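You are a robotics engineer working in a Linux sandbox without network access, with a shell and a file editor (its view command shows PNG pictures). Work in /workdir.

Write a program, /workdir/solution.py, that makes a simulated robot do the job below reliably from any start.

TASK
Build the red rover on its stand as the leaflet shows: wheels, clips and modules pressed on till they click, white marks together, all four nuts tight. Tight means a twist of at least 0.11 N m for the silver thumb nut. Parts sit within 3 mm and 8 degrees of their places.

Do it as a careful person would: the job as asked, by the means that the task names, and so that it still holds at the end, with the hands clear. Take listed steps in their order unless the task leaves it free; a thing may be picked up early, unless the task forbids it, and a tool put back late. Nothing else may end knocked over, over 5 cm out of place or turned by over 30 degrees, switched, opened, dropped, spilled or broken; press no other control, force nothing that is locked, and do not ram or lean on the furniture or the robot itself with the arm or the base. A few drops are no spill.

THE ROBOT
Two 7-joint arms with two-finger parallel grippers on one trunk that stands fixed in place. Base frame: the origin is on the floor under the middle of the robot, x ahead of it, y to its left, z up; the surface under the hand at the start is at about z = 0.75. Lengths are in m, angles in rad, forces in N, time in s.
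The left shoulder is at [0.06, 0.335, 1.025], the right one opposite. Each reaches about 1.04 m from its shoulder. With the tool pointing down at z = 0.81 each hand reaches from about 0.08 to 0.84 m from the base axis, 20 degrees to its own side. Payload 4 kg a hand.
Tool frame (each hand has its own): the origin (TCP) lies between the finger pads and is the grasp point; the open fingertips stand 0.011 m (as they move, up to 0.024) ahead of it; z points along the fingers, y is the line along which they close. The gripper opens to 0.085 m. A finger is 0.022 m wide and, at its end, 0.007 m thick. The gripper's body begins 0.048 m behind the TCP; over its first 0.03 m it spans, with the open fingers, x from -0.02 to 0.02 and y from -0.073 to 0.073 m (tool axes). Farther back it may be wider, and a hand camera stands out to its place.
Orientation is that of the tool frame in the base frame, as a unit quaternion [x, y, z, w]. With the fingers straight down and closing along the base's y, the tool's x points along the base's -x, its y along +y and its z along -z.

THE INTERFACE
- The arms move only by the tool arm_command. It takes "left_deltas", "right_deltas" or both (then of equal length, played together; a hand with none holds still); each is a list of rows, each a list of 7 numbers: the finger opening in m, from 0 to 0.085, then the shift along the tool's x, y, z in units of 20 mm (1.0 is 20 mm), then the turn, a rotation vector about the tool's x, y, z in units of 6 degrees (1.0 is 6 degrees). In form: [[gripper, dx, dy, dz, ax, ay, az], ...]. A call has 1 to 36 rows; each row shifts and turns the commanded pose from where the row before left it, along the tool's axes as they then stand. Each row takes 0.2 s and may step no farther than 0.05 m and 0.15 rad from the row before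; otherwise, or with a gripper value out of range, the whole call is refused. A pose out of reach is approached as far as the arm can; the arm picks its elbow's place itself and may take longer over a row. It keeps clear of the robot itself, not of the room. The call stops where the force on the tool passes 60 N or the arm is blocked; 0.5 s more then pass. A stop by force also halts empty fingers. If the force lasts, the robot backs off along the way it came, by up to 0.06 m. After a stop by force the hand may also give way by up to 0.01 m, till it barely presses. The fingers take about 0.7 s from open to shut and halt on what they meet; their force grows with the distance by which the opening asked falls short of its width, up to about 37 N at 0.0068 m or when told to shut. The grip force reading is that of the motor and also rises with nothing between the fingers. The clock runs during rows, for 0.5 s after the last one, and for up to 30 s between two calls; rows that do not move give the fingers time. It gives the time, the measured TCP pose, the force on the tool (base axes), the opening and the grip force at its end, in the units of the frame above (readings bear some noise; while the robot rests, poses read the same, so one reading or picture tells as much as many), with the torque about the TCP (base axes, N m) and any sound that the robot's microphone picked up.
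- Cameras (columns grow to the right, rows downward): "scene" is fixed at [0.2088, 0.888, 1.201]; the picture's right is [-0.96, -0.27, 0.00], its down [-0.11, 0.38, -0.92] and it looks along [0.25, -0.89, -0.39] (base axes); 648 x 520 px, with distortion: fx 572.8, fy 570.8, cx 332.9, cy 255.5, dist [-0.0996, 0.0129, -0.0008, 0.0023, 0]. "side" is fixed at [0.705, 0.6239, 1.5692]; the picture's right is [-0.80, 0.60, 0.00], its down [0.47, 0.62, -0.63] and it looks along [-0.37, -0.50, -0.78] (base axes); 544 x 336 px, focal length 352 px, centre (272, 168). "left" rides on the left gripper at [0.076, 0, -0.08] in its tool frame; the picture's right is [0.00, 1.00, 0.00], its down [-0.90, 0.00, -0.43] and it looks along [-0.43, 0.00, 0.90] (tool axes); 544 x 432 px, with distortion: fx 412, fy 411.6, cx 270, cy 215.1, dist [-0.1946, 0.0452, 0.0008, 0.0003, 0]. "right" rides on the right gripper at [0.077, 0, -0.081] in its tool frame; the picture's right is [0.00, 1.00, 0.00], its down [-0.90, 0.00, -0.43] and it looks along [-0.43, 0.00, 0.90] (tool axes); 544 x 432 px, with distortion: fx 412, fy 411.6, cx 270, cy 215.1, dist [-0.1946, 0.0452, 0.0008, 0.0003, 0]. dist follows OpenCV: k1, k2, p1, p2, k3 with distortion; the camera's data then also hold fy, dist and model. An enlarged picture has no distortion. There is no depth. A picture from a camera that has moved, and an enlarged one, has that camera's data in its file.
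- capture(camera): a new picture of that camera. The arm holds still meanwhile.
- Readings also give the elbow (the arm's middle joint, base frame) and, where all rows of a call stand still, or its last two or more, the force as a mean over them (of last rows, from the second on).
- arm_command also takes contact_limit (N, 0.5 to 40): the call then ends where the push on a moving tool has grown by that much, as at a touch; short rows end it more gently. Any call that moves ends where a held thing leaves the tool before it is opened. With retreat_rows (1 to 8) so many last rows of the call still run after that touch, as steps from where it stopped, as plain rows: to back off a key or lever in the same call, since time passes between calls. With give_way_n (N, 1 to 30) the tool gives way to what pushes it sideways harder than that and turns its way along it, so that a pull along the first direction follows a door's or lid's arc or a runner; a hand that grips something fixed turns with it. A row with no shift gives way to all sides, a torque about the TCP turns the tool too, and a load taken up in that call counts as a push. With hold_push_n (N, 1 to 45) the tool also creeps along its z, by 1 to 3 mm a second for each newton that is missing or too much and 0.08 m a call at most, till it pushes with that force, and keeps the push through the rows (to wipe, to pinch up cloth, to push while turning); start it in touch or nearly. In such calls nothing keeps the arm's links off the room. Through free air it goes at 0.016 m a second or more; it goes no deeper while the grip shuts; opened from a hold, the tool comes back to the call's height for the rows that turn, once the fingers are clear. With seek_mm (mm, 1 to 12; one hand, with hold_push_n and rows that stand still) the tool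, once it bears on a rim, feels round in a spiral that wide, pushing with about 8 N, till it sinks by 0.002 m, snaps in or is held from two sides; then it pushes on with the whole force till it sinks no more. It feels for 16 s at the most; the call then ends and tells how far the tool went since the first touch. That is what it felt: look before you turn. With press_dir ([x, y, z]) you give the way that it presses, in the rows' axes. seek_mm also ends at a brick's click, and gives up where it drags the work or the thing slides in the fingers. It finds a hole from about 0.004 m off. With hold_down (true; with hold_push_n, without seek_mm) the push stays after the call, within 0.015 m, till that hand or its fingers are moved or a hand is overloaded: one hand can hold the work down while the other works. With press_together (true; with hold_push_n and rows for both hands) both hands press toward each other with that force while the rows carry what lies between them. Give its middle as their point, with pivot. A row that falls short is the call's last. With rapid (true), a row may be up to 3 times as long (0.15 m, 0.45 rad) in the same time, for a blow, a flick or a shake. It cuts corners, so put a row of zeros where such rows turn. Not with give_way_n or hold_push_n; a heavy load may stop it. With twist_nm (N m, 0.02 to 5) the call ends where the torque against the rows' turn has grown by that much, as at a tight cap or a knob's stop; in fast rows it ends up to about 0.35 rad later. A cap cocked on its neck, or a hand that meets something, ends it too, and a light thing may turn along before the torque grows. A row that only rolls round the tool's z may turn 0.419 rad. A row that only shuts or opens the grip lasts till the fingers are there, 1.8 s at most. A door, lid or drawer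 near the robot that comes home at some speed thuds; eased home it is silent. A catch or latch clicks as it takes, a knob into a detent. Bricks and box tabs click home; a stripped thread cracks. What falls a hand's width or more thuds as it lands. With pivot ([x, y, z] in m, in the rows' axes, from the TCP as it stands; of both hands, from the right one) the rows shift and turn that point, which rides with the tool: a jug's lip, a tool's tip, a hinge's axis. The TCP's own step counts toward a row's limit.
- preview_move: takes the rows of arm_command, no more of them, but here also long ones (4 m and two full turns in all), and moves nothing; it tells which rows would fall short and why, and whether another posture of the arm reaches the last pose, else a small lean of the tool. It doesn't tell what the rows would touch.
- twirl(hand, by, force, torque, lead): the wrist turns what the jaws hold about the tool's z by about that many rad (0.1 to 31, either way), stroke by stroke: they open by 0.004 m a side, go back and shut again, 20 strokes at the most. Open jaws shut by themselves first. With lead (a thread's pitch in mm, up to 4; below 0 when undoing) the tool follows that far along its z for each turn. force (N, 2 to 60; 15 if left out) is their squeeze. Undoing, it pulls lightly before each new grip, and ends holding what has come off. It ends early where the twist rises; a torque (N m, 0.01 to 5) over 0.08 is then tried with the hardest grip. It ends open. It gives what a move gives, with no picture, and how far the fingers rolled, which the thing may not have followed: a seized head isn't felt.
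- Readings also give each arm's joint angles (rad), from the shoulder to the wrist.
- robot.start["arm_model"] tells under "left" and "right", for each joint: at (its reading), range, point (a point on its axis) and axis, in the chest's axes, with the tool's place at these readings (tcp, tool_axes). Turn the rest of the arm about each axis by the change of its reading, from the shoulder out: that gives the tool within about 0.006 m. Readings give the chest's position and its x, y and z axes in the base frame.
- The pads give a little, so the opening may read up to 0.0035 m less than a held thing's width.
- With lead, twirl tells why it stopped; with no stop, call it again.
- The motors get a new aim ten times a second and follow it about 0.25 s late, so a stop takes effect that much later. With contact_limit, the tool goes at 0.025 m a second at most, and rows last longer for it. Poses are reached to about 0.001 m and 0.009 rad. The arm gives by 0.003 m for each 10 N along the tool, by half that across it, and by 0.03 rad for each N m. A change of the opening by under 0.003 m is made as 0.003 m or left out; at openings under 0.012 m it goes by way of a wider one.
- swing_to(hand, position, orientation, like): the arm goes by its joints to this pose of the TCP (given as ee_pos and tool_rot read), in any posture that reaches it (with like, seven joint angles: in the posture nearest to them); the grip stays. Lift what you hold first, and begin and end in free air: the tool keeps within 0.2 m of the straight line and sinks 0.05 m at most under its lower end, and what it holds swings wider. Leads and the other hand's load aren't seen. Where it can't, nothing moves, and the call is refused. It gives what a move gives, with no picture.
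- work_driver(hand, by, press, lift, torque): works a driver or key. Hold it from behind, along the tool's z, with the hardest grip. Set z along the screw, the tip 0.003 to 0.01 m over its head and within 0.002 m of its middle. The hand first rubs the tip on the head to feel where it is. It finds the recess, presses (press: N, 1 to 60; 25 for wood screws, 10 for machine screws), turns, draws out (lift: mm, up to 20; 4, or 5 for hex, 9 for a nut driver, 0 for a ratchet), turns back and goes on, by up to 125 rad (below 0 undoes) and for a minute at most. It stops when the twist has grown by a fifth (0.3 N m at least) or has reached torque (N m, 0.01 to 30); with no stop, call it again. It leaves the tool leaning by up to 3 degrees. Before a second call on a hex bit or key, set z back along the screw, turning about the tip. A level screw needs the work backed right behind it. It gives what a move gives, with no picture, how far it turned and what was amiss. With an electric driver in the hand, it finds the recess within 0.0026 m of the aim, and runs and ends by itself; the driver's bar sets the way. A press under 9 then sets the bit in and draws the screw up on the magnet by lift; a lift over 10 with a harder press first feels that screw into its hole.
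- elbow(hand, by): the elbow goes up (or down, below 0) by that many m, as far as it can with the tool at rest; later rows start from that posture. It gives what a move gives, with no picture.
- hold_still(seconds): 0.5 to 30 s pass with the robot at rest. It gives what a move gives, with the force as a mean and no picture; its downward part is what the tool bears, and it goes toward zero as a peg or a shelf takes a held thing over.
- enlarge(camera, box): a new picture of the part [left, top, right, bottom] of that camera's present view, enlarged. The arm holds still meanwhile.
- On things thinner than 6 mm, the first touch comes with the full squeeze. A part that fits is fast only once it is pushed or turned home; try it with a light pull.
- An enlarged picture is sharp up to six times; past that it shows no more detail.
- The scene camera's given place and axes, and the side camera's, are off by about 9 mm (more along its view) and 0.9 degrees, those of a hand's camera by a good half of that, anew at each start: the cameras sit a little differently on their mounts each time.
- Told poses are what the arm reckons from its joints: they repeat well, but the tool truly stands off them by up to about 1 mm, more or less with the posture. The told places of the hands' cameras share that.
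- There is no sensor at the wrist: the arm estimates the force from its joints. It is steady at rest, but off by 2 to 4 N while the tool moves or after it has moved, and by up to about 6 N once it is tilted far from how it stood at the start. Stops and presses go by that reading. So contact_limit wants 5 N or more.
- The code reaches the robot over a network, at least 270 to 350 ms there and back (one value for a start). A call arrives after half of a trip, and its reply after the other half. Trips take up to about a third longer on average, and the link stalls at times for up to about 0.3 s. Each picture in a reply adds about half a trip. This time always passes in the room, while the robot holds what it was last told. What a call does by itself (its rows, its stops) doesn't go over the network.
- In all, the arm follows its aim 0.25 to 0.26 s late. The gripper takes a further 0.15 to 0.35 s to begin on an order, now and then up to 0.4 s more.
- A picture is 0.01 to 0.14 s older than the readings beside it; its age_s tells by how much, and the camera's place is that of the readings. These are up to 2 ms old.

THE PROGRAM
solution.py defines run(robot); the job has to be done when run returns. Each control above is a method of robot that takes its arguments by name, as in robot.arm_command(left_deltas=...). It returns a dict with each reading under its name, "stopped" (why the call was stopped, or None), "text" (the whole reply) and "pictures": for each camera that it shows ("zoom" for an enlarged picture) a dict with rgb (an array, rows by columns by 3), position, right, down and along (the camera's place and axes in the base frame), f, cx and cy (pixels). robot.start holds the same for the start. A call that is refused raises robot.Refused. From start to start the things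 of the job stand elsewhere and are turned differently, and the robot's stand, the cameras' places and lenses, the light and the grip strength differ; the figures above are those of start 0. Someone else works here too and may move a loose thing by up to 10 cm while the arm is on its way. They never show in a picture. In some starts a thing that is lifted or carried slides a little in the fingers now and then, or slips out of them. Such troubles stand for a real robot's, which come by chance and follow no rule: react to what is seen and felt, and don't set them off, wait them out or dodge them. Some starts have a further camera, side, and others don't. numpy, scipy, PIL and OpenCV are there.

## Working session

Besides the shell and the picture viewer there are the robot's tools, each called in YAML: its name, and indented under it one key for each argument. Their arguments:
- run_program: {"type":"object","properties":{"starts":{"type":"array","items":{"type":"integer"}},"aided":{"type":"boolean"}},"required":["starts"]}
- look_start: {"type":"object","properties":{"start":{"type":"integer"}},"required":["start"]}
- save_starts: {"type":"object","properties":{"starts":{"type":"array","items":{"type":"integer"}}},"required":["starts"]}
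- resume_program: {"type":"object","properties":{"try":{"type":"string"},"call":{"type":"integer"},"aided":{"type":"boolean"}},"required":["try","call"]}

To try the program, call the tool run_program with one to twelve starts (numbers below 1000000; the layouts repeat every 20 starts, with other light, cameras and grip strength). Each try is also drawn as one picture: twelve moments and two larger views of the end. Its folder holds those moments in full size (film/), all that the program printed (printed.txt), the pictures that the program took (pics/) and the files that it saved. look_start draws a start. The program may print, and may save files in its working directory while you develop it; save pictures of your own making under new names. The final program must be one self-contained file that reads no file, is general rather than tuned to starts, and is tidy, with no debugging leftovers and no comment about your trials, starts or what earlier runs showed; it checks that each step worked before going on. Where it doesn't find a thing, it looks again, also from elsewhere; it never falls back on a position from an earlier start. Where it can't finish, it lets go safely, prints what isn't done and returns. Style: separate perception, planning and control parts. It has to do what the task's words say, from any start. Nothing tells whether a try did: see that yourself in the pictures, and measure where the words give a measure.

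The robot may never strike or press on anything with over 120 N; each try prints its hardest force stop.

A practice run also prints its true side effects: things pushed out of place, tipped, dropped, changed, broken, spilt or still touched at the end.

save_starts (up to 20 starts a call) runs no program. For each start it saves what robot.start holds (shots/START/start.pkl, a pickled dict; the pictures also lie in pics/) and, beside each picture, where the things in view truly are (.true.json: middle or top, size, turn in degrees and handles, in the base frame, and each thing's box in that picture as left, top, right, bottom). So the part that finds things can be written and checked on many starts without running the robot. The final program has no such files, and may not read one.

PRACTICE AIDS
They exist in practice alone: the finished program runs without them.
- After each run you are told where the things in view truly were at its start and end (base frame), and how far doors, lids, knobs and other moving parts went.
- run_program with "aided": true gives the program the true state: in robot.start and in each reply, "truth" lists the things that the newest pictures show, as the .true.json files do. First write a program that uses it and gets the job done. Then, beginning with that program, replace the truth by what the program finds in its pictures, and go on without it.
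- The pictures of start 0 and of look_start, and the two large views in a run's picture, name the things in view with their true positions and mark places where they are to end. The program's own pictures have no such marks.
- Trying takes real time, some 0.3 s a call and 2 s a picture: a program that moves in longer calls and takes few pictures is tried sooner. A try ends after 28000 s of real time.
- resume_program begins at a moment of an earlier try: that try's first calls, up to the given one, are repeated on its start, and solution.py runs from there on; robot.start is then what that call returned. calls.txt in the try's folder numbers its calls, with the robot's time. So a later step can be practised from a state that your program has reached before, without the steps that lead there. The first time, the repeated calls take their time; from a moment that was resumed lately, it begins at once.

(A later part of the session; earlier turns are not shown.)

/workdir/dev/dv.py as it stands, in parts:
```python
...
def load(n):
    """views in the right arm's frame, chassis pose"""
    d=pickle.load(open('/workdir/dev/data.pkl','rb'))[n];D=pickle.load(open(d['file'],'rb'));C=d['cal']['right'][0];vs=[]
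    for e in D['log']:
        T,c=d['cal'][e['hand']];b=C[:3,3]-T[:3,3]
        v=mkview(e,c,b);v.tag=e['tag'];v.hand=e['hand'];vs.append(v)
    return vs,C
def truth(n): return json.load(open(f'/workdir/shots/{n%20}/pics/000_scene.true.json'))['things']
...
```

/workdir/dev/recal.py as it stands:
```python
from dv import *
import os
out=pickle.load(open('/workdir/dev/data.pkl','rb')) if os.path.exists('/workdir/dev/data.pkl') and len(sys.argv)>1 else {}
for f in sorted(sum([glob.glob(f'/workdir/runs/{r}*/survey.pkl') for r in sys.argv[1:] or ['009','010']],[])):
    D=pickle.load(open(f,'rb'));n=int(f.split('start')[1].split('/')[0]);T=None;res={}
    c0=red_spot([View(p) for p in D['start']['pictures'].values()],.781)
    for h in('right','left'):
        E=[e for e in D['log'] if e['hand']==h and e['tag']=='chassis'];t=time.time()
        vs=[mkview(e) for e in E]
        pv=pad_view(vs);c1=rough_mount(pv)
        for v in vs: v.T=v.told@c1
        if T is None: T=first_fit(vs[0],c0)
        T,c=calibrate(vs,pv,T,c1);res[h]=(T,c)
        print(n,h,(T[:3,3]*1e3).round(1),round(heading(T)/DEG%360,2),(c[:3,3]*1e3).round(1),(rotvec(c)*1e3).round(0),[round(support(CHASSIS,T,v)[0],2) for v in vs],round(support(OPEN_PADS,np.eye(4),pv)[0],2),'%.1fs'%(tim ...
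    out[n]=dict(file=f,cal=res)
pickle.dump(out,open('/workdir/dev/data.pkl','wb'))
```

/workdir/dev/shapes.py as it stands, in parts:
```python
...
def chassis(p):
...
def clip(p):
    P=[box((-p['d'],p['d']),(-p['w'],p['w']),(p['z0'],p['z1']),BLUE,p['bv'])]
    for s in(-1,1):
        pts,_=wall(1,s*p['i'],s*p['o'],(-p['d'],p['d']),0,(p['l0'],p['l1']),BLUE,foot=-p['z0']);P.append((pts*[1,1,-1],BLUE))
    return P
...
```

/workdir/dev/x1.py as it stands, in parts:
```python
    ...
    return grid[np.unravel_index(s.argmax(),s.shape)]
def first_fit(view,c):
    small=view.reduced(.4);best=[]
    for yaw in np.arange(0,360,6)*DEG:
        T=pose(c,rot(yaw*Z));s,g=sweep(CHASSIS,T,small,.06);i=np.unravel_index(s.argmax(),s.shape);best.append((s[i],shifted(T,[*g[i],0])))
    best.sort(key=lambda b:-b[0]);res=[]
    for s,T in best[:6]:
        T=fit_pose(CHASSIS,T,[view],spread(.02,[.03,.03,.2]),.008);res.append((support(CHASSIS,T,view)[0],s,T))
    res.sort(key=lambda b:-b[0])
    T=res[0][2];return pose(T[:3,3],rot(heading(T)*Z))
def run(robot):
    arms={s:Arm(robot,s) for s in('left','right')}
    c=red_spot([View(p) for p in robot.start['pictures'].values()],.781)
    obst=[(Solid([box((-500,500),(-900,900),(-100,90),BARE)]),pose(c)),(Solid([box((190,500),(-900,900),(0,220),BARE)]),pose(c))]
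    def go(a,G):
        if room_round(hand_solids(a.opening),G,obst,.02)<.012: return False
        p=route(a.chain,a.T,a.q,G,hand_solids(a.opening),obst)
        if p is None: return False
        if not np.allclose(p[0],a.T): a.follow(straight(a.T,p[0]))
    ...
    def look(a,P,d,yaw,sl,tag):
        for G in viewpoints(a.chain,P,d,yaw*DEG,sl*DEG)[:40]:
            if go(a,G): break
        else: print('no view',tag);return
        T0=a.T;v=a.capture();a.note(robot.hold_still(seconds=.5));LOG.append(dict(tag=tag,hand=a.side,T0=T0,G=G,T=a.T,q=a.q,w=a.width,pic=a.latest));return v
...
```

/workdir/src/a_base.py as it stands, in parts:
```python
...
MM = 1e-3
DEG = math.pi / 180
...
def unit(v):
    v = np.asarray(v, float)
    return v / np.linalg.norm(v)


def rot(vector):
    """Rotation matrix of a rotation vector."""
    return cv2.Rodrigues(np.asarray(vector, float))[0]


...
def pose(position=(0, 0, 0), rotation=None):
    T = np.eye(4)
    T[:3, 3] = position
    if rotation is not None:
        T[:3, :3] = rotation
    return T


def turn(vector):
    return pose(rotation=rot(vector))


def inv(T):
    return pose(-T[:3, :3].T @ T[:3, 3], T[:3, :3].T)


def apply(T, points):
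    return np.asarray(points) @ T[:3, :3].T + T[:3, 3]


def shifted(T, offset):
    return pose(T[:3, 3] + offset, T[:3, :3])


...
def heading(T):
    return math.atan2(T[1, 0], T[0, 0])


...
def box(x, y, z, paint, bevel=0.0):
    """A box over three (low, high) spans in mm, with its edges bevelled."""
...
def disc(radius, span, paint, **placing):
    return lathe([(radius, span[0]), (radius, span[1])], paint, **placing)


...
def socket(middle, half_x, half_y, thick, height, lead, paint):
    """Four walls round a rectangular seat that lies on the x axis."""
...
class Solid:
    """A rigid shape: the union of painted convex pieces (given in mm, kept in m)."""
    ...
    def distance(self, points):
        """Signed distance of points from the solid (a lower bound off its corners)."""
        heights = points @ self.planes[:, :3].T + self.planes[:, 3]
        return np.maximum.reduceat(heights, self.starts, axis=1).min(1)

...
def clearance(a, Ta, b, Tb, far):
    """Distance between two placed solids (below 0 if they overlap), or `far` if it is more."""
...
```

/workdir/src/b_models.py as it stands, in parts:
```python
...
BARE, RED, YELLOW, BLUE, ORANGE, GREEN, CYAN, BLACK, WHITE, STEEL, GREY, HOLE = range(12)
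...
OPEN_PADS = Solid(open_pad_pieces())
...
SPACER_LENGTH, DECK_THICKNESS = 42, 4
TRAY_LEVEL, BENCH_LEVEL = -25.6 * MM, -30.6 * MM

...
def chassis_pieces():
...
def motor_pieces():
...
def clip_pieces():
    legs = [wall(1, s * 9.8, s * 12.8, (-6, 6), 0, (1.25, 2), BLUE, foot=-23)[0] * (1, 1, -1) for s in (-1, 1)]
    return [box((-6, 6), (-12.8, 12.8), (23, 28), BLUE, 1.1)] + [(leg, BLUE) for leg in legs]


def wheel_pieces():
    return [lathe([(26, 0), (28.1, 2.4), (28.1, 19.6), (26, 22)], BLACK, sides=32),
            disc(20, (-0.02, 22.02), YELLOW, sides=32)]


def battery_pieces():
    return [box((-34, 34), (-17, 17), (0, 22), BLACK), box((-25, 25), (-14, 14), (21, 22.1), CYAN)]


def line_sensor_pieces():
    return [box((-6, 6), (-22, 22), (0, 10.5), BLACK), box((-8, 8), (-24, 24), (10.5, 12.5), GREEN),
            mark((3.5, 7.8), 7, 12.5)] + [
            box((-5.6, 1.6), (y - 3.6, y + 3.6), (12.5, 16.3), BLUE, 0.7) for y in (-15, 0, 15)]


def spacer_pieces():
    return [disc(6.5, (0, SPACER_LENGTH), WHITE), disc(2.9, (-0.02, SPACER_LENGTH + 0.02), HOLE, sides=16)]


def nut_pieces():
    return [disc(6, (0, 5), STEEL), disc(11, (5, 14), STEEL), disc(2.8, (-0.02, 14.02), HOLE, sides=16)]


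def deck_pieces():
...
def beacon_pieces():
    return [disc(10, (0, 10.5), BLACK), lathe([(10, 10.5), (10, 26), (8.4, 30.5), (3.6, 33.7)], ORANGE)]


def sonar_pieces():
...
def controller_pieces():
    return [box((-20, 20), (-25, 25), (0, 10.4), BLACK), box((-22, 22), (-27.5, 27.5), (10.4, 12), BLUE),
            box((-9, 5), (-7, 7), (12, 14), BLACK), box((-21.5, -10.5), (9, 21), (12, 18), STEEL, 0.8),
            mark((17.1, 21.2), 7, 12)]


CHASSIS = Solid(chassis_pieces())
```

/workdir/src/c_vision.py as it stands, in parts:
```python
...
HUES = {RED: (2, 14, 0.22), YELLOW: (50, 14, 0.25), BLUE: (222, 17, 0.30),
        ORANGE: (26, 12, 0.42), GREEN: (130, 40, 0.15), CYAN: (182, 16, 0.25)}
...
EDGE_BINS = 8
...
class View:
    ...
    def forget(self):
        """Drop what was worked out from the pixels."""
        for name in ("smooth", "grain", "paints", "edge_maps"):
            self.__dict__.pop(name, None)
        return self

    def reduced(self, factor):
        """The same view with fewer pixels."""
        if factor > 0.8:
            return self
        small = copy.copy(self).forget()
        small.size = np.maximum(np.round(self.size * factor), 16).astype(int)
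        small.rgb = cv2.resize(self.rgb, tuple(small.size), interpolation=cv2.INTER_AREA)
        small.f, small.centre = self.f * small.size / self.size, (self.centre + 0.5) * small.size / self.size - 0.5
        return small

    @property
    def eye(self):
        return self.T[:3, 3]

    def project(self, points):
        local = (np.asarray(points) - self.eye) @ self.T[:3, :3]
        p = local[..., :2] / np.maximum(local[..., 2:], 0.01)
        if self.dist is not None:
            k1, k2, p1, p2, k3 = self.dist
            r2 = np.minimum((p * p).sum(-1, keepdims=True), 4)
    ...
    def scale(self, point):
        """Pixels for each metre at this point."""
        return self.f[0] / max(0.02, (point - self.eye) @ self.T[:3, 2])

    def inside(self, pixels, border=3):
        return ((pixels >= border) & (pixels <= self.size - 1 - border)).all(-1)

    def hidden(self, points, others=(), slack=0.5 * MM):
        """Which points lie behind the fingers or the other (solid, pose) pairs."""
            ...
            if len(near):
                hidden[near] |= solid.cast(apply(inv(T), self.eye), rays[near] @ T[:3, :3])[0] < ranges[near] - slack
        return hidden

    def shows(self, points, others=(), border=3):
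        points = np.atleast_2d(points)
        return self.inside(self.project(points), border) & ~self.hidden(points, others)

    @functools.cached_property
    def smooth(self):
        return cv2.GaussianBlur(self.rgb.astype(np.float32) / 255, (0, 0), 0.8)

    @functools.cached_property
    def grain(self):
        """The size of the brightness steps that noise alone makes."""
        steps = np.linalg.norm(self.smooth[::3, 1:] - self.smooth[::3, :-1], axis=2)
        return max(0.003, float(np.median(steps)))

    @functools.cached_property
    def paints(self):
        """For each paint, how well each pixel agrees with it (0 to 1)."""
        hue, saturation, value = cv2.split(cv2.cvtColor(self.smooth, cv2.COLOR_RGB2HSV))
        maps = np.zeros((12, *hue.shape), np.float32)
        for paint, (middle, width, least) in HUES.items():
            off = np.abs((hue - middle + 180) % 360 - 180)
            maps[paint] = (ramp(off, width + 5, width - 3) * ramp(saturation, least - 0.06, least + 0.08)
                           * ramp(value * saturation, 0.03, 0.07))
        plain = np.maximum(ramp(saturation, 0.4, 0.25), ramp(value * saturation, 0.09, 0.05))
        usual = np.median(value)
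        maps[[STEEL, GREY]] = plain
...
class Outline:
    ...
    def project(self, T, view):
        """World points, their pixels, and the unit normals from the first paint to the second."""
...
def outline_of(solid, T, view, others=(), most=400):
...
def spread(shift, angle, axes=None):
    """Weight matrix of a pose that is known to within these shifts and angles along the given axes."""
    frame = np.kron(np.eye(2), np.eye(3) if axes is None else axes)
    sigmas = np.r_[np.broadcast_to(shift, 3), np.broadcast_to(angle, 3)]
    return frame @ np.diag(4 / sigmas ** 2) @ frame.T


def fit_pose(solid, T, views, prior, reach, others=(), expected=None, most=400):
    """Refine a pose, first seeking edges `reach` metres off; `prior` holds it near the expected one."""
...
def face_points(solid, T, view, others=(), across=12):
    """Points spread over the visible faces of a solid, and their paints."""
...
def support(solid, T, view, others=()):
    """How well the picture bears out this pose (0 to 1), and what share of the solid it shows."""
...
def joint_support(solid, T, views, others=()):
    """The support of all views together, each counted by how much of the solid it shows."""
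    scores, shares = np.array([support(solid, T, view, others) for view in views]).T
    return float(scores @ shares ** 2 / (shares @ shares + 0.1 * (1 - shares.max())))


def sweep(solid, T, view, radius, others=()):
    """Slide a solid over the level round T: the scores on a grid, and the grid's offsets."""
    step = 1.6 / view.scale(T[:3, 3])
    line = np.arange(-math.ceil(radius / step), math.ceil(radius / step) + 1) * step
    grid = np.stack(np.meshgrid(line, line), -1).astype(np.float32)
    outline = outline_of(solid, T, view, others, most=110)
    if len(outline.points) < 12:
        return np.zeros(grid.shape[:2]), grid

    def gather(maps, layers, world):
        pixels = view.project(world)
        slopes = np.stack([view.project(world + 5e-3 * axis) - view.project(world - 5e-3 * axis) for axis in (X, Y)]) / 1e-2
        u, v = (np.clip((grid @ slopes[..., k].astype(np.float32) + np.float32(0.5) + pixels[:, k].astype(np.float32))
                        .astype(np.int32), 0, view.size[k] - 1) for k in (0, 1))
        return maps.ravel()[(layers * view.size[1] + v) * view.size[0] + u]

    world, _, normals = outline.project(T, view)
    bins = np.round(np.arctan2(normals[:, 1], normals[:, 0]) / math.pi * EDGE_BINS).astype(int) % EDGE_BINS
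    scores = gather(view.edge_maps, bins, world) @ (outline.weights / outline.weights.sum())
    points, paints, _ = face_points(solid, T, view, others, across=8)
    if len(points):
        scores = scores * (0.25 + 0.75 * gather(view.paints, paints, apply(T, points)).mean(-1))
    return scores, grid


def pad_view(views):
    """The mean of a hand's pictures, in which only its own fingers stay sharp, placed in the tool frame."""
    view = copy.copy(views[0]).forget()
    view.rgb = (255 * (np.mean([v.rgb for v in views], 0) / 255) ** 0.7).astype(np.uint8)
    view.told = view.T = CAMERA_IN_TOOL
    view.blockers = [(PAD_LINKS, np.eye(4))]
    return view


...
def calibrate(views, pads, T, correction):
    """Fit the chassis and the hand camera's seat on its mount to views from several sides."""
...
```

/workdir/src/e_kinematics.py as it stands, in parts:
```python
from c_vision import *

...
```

```bash
cd /workdir
python3 - <<'E'
p='/workdir/src/b_models.py';t=open(p).read()
t=t.replace("TRAY_LEVEL, BENCH_LEVEL = -25.6 * MM, -30.6 * MM","TRAY_HALF, TRAY_LEVEL, BENCH_LEVEL, BENCH_FRONT = (140, 420), -25.4, -30.4, 183")
t=t.replace('''CHASSIS = Solid(chassis_pieces())''','''def tray_groups():
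    """The tray's rim, rails, pegs and holder and the stand, in the frame of the chassis."""
    (x, y), floor = TRAY_HALF, TRAY_LEVEL
    rims = [[box(*spans, (BENCH_LEVEL, floor + 4), GREY)] for s in (-1, 1)
            for spans in (((s * (x - 3), s * x), (-y, y)), ((-x, x), (s * (y - 3), s * y)))]
    rails = [box((-75, 75), (at - 4, at + 4), (floor, floor + 11), GREY) for at in (295, 365)]
    pegs = [disc(2.4, (floor, floor + 11), BLACK, at=(*at, 0), sides=8)
            for at in itertools.product((-100.5, -48.5), (-335, -285))]
    holder = [(points + (0, 232, floor), paint) for points, paint in socket(107.6, 6, 19, 2, 4, (0.5, 0.5), GREY)]
    stand = [box((-100, 100), (-63, 63), (floor, -4), BLACK)]
    for s in (-1, 1):
        stand += [box((s * 100.5, s * 107), span, (floor, -1), BLACK) for span in ((-41, -19), (19, 41))]
        stand += [box(span, (s * 63.5, s * 69), (floor, -1), BLACK) for span in ((-99, -81), (31, 49))]
    return [*rims, rails, pegs, holder, stand]


def leaflet_pieces():
    sheet = [(x, y, z) for y in (-210, 210) for x, z in ((0, 5), (-3, 3), (-149, 265), (-152, 263))]
    prop = [(x, y, z) for y in (-170, 170) for x, z in ((-3, 0), (-130, 225), (-190, 0))]
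    return [(np.array(sheet, float), WHITE), (np.array(prop, float), WHITE)]


CHASSIS = Solid(chassis_pieces())
TRAY = [Solid(group) for group in tray_groups()]
LEAFLET = Solid(leaflet_pieces())
LEAFLET_SHEET = Solid(leaflet_pieces()[:1])


@dataclass(eq=False)
class Kind:
    """A sort of part.

    `paint` is the colour to look for, `fold` the number of its like turns about its z (0: any),
    `ups` those of its axes that usually point up, and each of `faces` a pair of sides to grip:
    the axis across them, their distance, and the spans of the two other axes (mm).
    """
    name: str
    pieces: list
    paint: int
    fold: int
    ups: list
    faces: list
    two_ended: bool = False

    def __post_init__(self):
        self.solid = Solid(self.pieces)

    @functools.cached_property
    def twins(self):
        """The moves that leave the part as it was."""
        count = self.fold or 24
        turns = [turn(Z * 2 * math.pi * k / count) for k in range(count)]
        flip = pose(2 * self.solid.middle * Z, rot(math.pi * Y))
        return np.array(turns + [T @ flip for T in turns if self.two_ended])

    def tipped(self, A, B):
        """The least angle between the part's up at pose A and at pose B."""
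        if not self.fold:
            a, b = (math.acos(np.clip(T[2, 2], -1, 1)) for T in (A, B))
            return min(abs(a - b), abs(math.pi - a - b) if self.two_ended else math.pi)
        return math.acos(np.clip(((A @ self.twins)[:, 2, :3] @ B[2, :3]).max(), -1, 1))

    @functools.cached_property
    def rests(self):
        """The poses in which the part can lie on the level z = 0, the usual ones first."""
        hull = ConvexHull(self.solid.vertices)
        volumes = [ConvexHull(points).volume for points, _ in self.pieces]
        centre = np.average([points.mean(0) for points, _ in self.pieces], 0, volumes) * MM
        normals, depths = hull.equations[:, :3], -(hull.equations @ np.r_[centre, 1])
        feet = centre + normals * depths[:, None]
        steady = (feet @ normals.T + hull.equations[:, 3]).max(1) < 1e-6
        rests = []
        for up in [*self.ups, *-normals[steady][np.argsort(depths[steady])]]:
            R = Rotation.align_vectors([Z], [up])[0].as_matrix()
            T = pose(-(R @ self.solid.middle) * (1, 1, 0) - Z * (self.solid.vertices @ R[2]).min(), R)
            bears = np.ptp(self.solid.vertices[apply(T, self.solid.vertices)[:, 2] < 0.3 * MM] @ R[:2].T, axis=0)
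            if all(self.tipped(T, other) > 20 * DEG for other in rests) and (
                    len(rests) < len(self.ups) or not self.fold or bears.min() > 4 * MM):
                rests.append(T)
        return rests

    def turns_of(self, rest, step):
        """The rest, turned on the level into each of its unlike positions."""
        like = sum(np.allclose((rest @ twin)[2, :3], rest[2, :3], atol=0.02) for twin in self.twins)
        count = 1 if not self.fold and abs(rest[2, 2]) > 0.99 else round(2 * math.pi / like / step)
        return [turn(Z * 2 * math.pi * k / like / count) @ rest for k in range(count)]


MOTOR = Kind("motor", motor_pieces(), YELLOW, 1, [Z],
             [(0, 65, (-11.2, 11.2), (-9.5, 9.5)), (1, 22.4, (-31, 9), (-9, 9)), (2, 19, (-14, 9), (-10, 10))])
CLIP = Kind("clip", clip_pieces(), BLUE, 2, [X, Z], [(1, 25.6, (-6, 6), (0, 28)), (0, 12, (-12, 12), (22, 28))])
WHEEL = Kind("wheel", wheel_pieces(), YELLOW, 0, [Z], [(1, 56.2, (-1, 1), (2, 20)), (2, 22, (-24, 24), (-24, 24))])
LINE_SENSOR = Kind("line sensor", line_sensor_pieces(), GREEN, 1, [Z],
                   [(0, 16, (-16, 16), (8.5, 12.5)), (1, 48, (-8, 8), (8.5, 12.5))])
BATTERY = Kind("battery", battery_pieces(), CYAN, 2, [Z],
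               [(1, 34, (-20, 20), (0, 22)), (0, 68, (-17, 17), (0, 22)), (2, 22, (-20, 20), (-17, 17))])
SPACER = Kind("spacer", spacer_pieces(), WHITE, 0, [Z], [(1, 13, (-1, 1), (0, SPACER_LENGTH))], two_ended=True)
DECK = Kind("deck", deck_pieces(), ORANGE, 1, [Z], [(0, 14, (-14, 14), (1, 18)), (1, 50, (-5, 5), (1, 18))])
NUT = Kind("nut", nut_pieces(), STEEL, 0, [Z], [(1, 22, (-1, 1), (5, 14))])
BEACON = Kind("beacon", beacon_pieces(), ORANGE, 0, [Z, X], [(1, 20, (-1, 1), (0, 26))])
SONAR = Kind("sonar", sonar_pieces(), BLUE, 1, [X, Z], [(1, 45, (-5, 3), (9, 28))])
CONTROLLER = Kind("controller", controller_pieces(), BLUE, 1, [Z],
                  [(0, 44, (-16, 16), (8, 12)), (1, 55, (-16, 16), (8, 12))])
KIT = {DECK: 1, WHEEL: 2, BATTERY: 1, MOTOR: 2, CONTROLLER: 1, LINE_SENSOR: 1, SONAR: 1, BEACON: 1,
       CLIP: 2, SPACER: 4, NUT: 4}''')
open(p,'w').write(t)

p='/workdir/src/c_vision.py';t=open(p).read()
a=t.index('def sweep(');b=t.index('def pad_view')
t=t[:a]+t[b:]
t=t.replace('''        for name in ("smooth", "grain", "paints", "edge_maps"):
            self.__dict__.pop(name, None)
        return self
''','''        for name in ("smooth", "grain", "paints", "edge_maps", "half"):
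            self.__dict__.pop(name, None)
        return self
''')
a=t.index('    def reduced(');b=t.index('    @property\n    def eye')
t=t[:a]+'''    @functools.cached_property
    def half(self):
        """The same view with half as many pixels."""
        small = copy.copy(self).forget()
        small.size = np.round(self.size / math.sqrt(2)).astype(int)
        small.rgb = cv2.resize(self.rgb, tuple(small.size), interpolation=cv2.INTER_AREA)
        small.f, small.centre = self.f * small.size / self.size, (self.centre + 0.5) * small.size / self.size - 0.5
        return small

    def coarse(self, point, pixel):
        """The view reduced till a pixel covers about that length at this point."""
        return self if self.scale(point) * pixel < 1.2 or self.size[1] < 70 else self.half.coarse(point, pixel)

'''+t[b:]
open(p,'w').write(t)
E
cat > src/d_search.py <<'E'
from c_vision import *


# ======================================================================================
# Perception: finding things on the bench
# ======================================================================================

LEVEL_FIT = spread([0.01, 0.01, 0.3 * MM], [0.003, 0.003, 0.3])
TILTED_FIT = spread([0.01, 0.01, 0.005], [0.2, 0.2, 0.3])
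BELIEVED = 0.3


@dataclass(eq=False)
class Part:
    kind: Kind
    T: np.ndarray = None
    mounted: bool = False

    @property
    def middle(self):
        return apply(self.T, self.kind.solid.middle)


class Bench:
    """What is known to stand on the bench, and where."""

    def __init__(self, chassis):
        self.chassis = self.tray = chassis
        self.leaflet = None
        self.parts = [Part(kind) for kind, count in KIT.items() for _ in range(count)]

    def ground(self, points):
        """The height of the tray's floor or the bench under these points."""
        local = np.abs(apply(inv(self.tray), points)[..., :2])
        return self.tray[2, 3] + MM * np.where((local < np.array(TRAY_HALF) * MM).all(-1), TRAY_LEVEL, BENCH_LEVEL)

    def fixtures(self):
        return [(CHASSIS, self.chassis), *((solid, self.tray) for solid in TRAY),
                *([] if self.leaflet is None else [(LEAFLET, self.leaflet)]),
                *((part.kind.solid, part.T) for part in self.parts if part.mounted)]

    def loose(self, but=None):
        return [part for part in self.parts if part.T is not None and not part.mounted and part is not but]

    def things(self, but=None):
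        """All solids but the given part's, as (solid, pose) pairs."""
        everything = self.fixtures() + [(part.kind.solid, part.T) for part in self.loose()]
        return [(solid, T) for solid, T in everything if but is None or T is not but.T]

    def lattice(self, step):
        """Points on the ground all over the place where parts may lie."""
        xs, ys = np.arange(-0.35 + step / 2, 0.21, step), np.arange(-0.63 + step / 2, 0.63, step)
        points = apply(self.tray, np.stack(np.meshgrid(xs, ys, 0, indexing="ij"), -1)[:, :, 0])
        points[..., 2] = self.ground(points)
        return points

    def lies_level(self, kind, T):
        """The pose laid flat on the ground, if nothing is near that could prop the part up; else None."""
        rest = min(kind.rests, key=lambda rest: kind.tipped(T, rest))
        up = min((rest @ twin for twin in kind.twins), key=lambda R: -R[2, :3] @ T[2, :3])[2, :3]
        if not kind.fold and abs(up[2]) < 0.99:
            up = np.r_[unit(T[2, :2] + 1e-9) * np.linalg.norm(up[:2]), up[2]]
        R = Rotation.align_vectors([Z], [T[:3, :3] @ up])[0].as_matrix() @ T[:3, :3]
        middle = apply(T, kind.solid.middle)
        flat = pose(middle - R @ kind.solid.middle, R)
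        flat[2, 3] += self.ground(middle) - apply(flat, kind.solid.vertices)[:, 2].min()
        lifted = shifted(flat, 0.5 * MM * Z)
        propped = any(clearance(kind.solid, lifted, solid, where, MM) < 0.5 * MM for solid, where in self.fixtures())
        return None if propped or kind.tipped(T, rest) > 0.2 or abs(flat[2, 3] - T[2, 3]) > 0.005 else flat


def paint_map(views, paint, points, others=()):
    """The mean share of a paint at each point, over the views that show the point."""
    flat = points.reshape(-1, 3)
    total, count = np.zeros((2, len(flat)), np.float32)
    for view in views:
        pixels = view.project(flat)
        shown = np.flatnonzero(view.inside(pixels))
        share = view.paints[paint][tuple(np.round(pixels[shown]).astype(int).T[::-1])]
        painted = share > 0.1
        seen = np.ones(len(shown), bool)
        seen[painted] = ~view.hidden(flat[shown[painted]], others, slack=-0.02)
        total[shown] += share * seen
        count[shown] += 1
    return (total / np.maximum(count, 1)).reshape(points.shape[:-1])


def peaks(scores, apart, least, most):
    """Indices of the highest local maxima that lie so many cells apart."""
    scores = scores.astype(np.float32)
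    tops = np.argwhere((scores >= cv2.dilate(scores, np.ones((2 * apart + 1,) * 2))) & (scores > least))
    return [tuple(top) for top in tops[np.argsort(-scores[tuple(tops.T)])][:most]]


def best_views(views, solid, T, others, most):
    """The views that show a solid at about this place largest and with the least in the way."""
    middle = apply(T, solid.middle)
    probes = middle + min(solid.radius, 0.05) * np.array([0 * X, X, -X, Y, -Y])
    near = [view for view in views if view.inside(view.project(probes)).sum() >= 3]
    worths = [view.shows(probes, others).mean() ** 3 * view.scale(middle) * unit(view.eye - middle)[2] for view in near]
    return [near[i] for i in np.argsort(worths)[::-1][:most] if worths[i] > 0.15 * max(worths)]


def sweep(solid, T, view, offsets):
    """How well a view bears out a solid at each of these level offsets from T."""
    outline = outline_of(solid, T, view, most=70)
    if len(outline.points) < 12:
        return np.zeros(offsets.shape[:-1])
    level = offsets[..., :2].astype(np.float32)

    def slopes(points):
        return np.stack([view.project(points + 5e-3 * axis) - view.project(points - 5e-3 * axis) for axis in (X, Y)]) / 1e-2

    middle = apply(T, solid.middle)
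    drift = (view.project(middle + offsets) - view.project(middle) + 0.5).astype(np.float32)

    def gather(maps, layers, world):
        pixels, skew = view.project(world).astype(np.float32), (slopes(world) - slopes(middle[None])).astype(np.float32)
        u, v = (np.clip((level @ skew[..., k] + pixels[:, k] + drift[..., k, None]).astype(np.int32), 0, view.size[k] - 1)
                for k in (0, 1))
        return maps.ravel()[(layers * view.size[1] + v) * view.size[0] + u]

    world, _, normals = outline.project(T, view)
    bins = np.round(np.arctan2(normals[:, 1], normals[:, 0]) / math.pi * EDGE_BINS).astype(int) % EDGE_BINS
    scores = gather(view.edge_maps, bins, world) @ (outline.weights / outline.weights.sum())
    points, paints, _ = face_points(solid, T, view, across=7)
    if len(points):
        scores = scores * (0.25 + 0.75 * gather(view.paints, paints, apply(T, points)).mean(-1))
    return scores


def guesses(solid, poses, views, radius, pixel):
    """Slide each pose over the level, as far as `radius`: (score, pose) at the best places."""
    line = np.arange(-math.ceil(radius / pixel), math.ceil(radius / pixel) + 1) * pixel
    offsets = np.stack(np.meshgrid(line, line, 0), -1)[:, :, 0]
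    found = []
    for T in poses:
        scores = np.mean([sweep(solid, T, view.coarse(T[:3, 3], pixel), offsets) for view in views], 0)
        found += [(scores[at], shifted(T, offsets[at])) for at in peaks(scores, 4, 0.05, 3)]
    return found


def distinct(found, solid, most):
    """The best of the (score, pose) pairs that are not much alike."""
    kept = []
    for score, T in sorted(found, key=lambda pair: -pair[0]):
        corners = apply(T, [solid.low, solid.high])
        if all(np.abs(corners - apply(other, [solid.low, solid.high])).max() > 0.3 * solid.radius for _, other in kept):
            kept.append((score, T))
            if len(kept) == most:
                break
    return kept


def find_chassis(view, middle):
    poses = [pose(middle, rot(yaw * Z)) for yaw in np.arange(0, 360, 6) * DEG]
    fits = [fit_pose(CHASSIS, T, [view], spread(0.02, [0.01, 0.01, 0.2]), 0.008)
            for _, T in distinct(guesses(CHASSIS, poses, [view], 0.07, 0.003), CHASSIS, 4)]
    return max(((support(CHASSIS, T, view)[0], T) for T in fits), key=lambda pair: pair[0], default=(0, None))


def find_leaflet(views, bench):
    """The leaflet's pose: it stands behind the tray and faces the robot."""
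    foot = bench.tray @ pose([-0.2, 0, BENCH_LEVEL * MM])
    views = best_views(views, LEAFLET_SHEET, foot, (), 5)
    poses = [foot @ pose([0, y, 0], rot(yaw * Z)) for yaw in np.arange(-16, 17, 2) * DEG for y in (-0.12, 0, 0.12)]
    fits = [fit_pose(LEAFLET_SHEET, T, views, LEVEL_FIT, 0.012)
            for _, T in distinct(guesses(LEAFLET_SHEET, poses, views[:2], 0.07, 0.005), LEAFLET_SHEET, 3)]
    return max(((joint_support(LEAFLET_SHEET, T, views), T) for T in fits), key=lambda pair: pair[0], default=(0, None))


def settle(kind, T, views, bench, others, reach):
    """Fit a part that lies about at T to the views: (support, pose)."""
    flat = bench.lies_level(kind, T)
    fits = [] if flat is None else [fit_pose(kind.solid, flat, views, LEVEL_FIT, reach, others, most=200)]
    if flat is None or bench.lies_level(kind, fits[0]) is None:
        free = fit_pose(kind.solid, T, views, TILTED_FIT, reach, others, most=200)
        fits.append(fit_pose(kind.solid, free, views, TILTED_FIT, reach / 2, others, most=200))
    return max(((joint_support(kind.solid, T, views, others), T) for T in fits), key=lambda pair: pair[0])


def likely_spots(kind, views, bench, others, centre, radius):
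    """Points on the ground where a part of this kind may lie, and how far round them to look."""
    if kind.paint in HUES:
        step, reach = 0.004, 0.018
        points = bench.lattice(step)
        shares = paint_map(views, kind.paint, points + 0.6 * kind.rests[0][2, 2] * kind.solid.high[2] * Z * (kind is DECK) + 0.014 * Z, others)
        spots = [points[at] for at in peaks(cv2.GaussianBlur(shares, (0, 0), min(kind.solid.radius, 0.035) / 4 / step), 4, 0.04, 8)]
    else:
        reach = 0.036
        spots = bench.lattice(0.07).reshape(-1, 3)
    return [spot for spot in spots if np.linalg.norm((spot - centre)[:2]) < radius + reach], reach


def find_parts(kind, count, views, bench, centre=None, radius=1.0, any_rest=False):
    """Up to `count` parts of a kind, other than those already known: (support, pose) pairs."""
    solid, others = kind.solid, bench.things()
    tall = [(other, T) for other, T in others if other not in TRAY]
    pixel = max(solid.radius / (30 if kind is DECK else 16), 1.2 * MM)
    rests = kind.rests if any_rest else kind.rests[:len(kind.ups)]
    poses = [T for rest in rests for T in kind.turns_of(rest, min(15 * DEG, 3.2 * pixel / solid.radius))]
    spots, reach = likely_spots(kind, views, bench, tall, bench.tray[:3, 3] if centre is None else centre, radius)
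    found = []
    for spot in spots:
        spot = spot + (0.008 * Z if kind is DECK else 0)
        seeing = best_views(views, solid, shifted(poses[0], spot), tall, 2 if len(poses) > 4 else 4)
        if seeing:
            found += distinct(guesses(solid, [shifted(T, spot) for T in poses], seeing, reach, pixel), solid, 5)
    fits = []
    for _, T in distinct(found, solid, 6 + 3 * count):
        seeing = best_views(views, solid, T, tall, 4)
        if seeing:
            fits.append(settle(kind, T, seeing, bench, tall, 2.5 * pixel))
    kept = []
    for score, T in sorted(fits, key=lambda pair: -pair[0]):
        taken = tall + [(solid, other) for _, other in kept]
        if len(kept) < count and all(clearance(solid, T, other, where, MM) > -2 * MM
                                     and other.distance(apply(inv(where) @ T, [solid.middle]))[0] > 0 for other, where in taken):
            kept.append((score, T))
    return kept
E
sed -i 's/^from c_vision import/from d_search import/' src/e_kinematics.py
python3 - <<'E'
p='/workdir/dev/x1.py';t=open(p).read()
a=t.index('def first_fit');b=t.index('def run(')
t=t[:a]+'''def first_fit(view,c):
    T=find_chassis(view,c)[1];return pose(T[:3,3],rot(heading(T)*Z))
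'''+t[b:]
open(p,'w').write(t)
E
python3 dev/build.py dev/x1.py
cat > dev/t13.py <<'E'
from dv import *
NAMES={'gear motor':MOTOR,'rover battery':BATTERY,'deck spacer':SPACER,'rover deck':DECK,'drive wheel':WHEEL,'motor clip':CLIP,'silver thumb nut':NUT}
if __name__=='__main__':
  for k in KIT: print(k.name,[r[2,:3].round(2).tolist() for r in k.rests])
  for n in map(int,sys.argv[1:]):
    vs,C=load(n);b=Bench(C);t=time.time();s,b.leaflet=find_leaflet(vs,b);print(n,'leaflet',round(s,2),(inv(C)@b.leaflet)[:3,3],round(heading(inv(C)@b.leaflet)/DEG,1),'%.1fs'%(time.time()-t))
    tr=truth(n)
    for k,c in KIT.items():
        t=time.time();f=find_parts(k,c+1,vs,b);out=''
        for (s,T),p in zip(f,[p for p in b.parts if p.kind is k]+[None]):
            m=apply(T,k.solid.middle);e=[m-x['centre'] for x in tr if NAMES[x['name']] is k];e=min(e,key=np.linalg.norm)*1e3 if e else None
            out+=f' | {s:.2f}'+(f' e{np.round(e,1)}' if e is not None and p else f' {m.round(3)}')+(f' t{min(k.tipped(T,r) for r in k.rests)/DEG:.0f}' if p else ' (next)')
            if p: p.T=T
        print(f'  {k.name:11s}{time.time()-t:4.1f}s',out)
    pickle.dump([p.T for p in b.parts]+[b.leaflet],open(f'/workdir/dev/found{n}.pkl','wb'))
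E
cd dev; OMP_NUM_THREADS=1 python3 t13.py 0
```

```text
1266 lines
deck [[0.0, 0.0, 1.0], [0.0, 0.0, -1.0]]
wheel [[0.0, 0.0, 1.0], [0.0, 0.0, -1.0], [-0.96, 0.29, -0.0]]
battery [[0.0, 0.0, 1.0], [0.0, 0.0, -1.0], [0.0, 1.0, 0.0], [-1.0, 0.0, 0.0]]
motor [[0.0, 0.0, 1.0], [0.0, 1.0, 0.0], [-0.0, -1.0, 0.0], [-0.36, 0.0, -0.93], [1.0, 0.0, 0.0], [0.93, 0.0, -0.37], [-1.0, 0.0, 0.0]]
controller [[0.0, 0.0, 1.0], [-0.17, 0.0, -0.98], [0.98, 0.0, 0.19], [-0.98, 0.0, 0.19], [-0.0, -0.97, 0.23], [0.0, 0.97, 0.23]]
line sensor [[0.0, 0.0, 1.0], [0.98, 0.0, 0.19], [-0.98, 0.0, 0.19], [-0.46, 0.0, -0.89], [0.0, 0.0, -1.0], [0.79, 0.0, -0.61], [-0.0, -0.98, 0.19], [0.0, 0.98, 0.19]]
sonar [[1.0, 0.0, 0.0], [0.0, 0.0, 1.0], [-1.0, 0.0, 0.0], [-0.84, 0.0, 0.55], [-0.26, 0.0, -0.97], [-0.14, 0.99, -0.0], [-0.14, -0.99, -0.0], [0.0, 0.9, 0.44], [-0.0, -0.9, 0.44]]
beacon [[0.0, 0.0, 1.0], [1.0, 0.0, 0.0], [-0.52, 0.21, -0.83], [0.0, 0.0, -1.0]]
clip [[1.0, 0.0, 0.0], [0.0, 0.0, 1.0], [0.0, 0.0, -1.0], [-0.0, -1.0, 0.0]]
spacer [[0.0, 0.0, 1.0], [-0.79, 0.61, 0.0]]
nut [[0.0, 0.0, 1.0], [0.0, 0.0, -1.0], [0.66, -0.27, 0.7], [-0.38, 0.92, 0.0]]
0 leaflet 0.84 [-0.183  0.012 -0.03 ] -2.5 0.3s
  deck        5.0s  | 0.48 e[ 0.2 -1.1  0.5] t6 | 0.06 [ 0.368 -0.643  0.768] (next)
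  wheel       1.4s  | 0.75 e[-0.3 -0.9 -0.4] t0 | 0.69 e[ 0.  -0.3 -0.3] t0 | 0.20 [0.357 0.579 0.761] (next)
  battery     0.8s  | 0.45 e[ 0.3 -0.8 -0. ] t0 | 0.14 [0.37  0.197 0.766] (next)
  motor       2.8s  | 0.53 e[-0.  -0.2 -0.7] t0 | 0.50 e[ 1.  -1.3 -0.5] t0 | 0.20 [0.263 0.372 0.769] (next)
  controller  2.0s  | 0.55 [ 0.489 -0.244  0.764] t0 | 0.19 [ 0.308 -0.221  0.762] (next)
  line sensor 1.4s 
  sonar       2.6s  | 0.51 [ 0.403 -0.265  0.763] t0 | 0.24 [ 0.315 -0.198  0.766] (next)
  beacon      1.5s  | 0.66 [ 0.497 -0.169  0.765] t0 | 0.14 [ 0.35  -0.637  0.76 ] (next)
  clip        1.6s  | 0.68 e[-0.2 -0.1  0.7] t12 | 0.62 e[-0.4 -0.2 -0. ] t13 | 0.28 [ 0.317 -0.203  0.762] (next)
  spacer      2.5s  | 0.68 e[-0.  -0.5 -0.2] t0 | 0.64 e[ 0.3 -0.9 -0.2] t0 | 0.62 e[-0.1 -1.4 -0.2] t0 | 0.61 e[-0.4 -1.  -0.2] t0 | 0.27 [0.498 0.359 0.776] (next)
  nut         3.0s  | 0.49 e[-1.  -0.5 -0.2] t0 | 0.49 e[ 0.2 -1.6 -0.2] t0 | 0.42 e[ 0.2 -1.3 -0.2] t0 | 0.41 e[-0.6 -0.6 -0.2] t0 | 0.28 [ 0.422 -0.091  0.76 ] (next)
```

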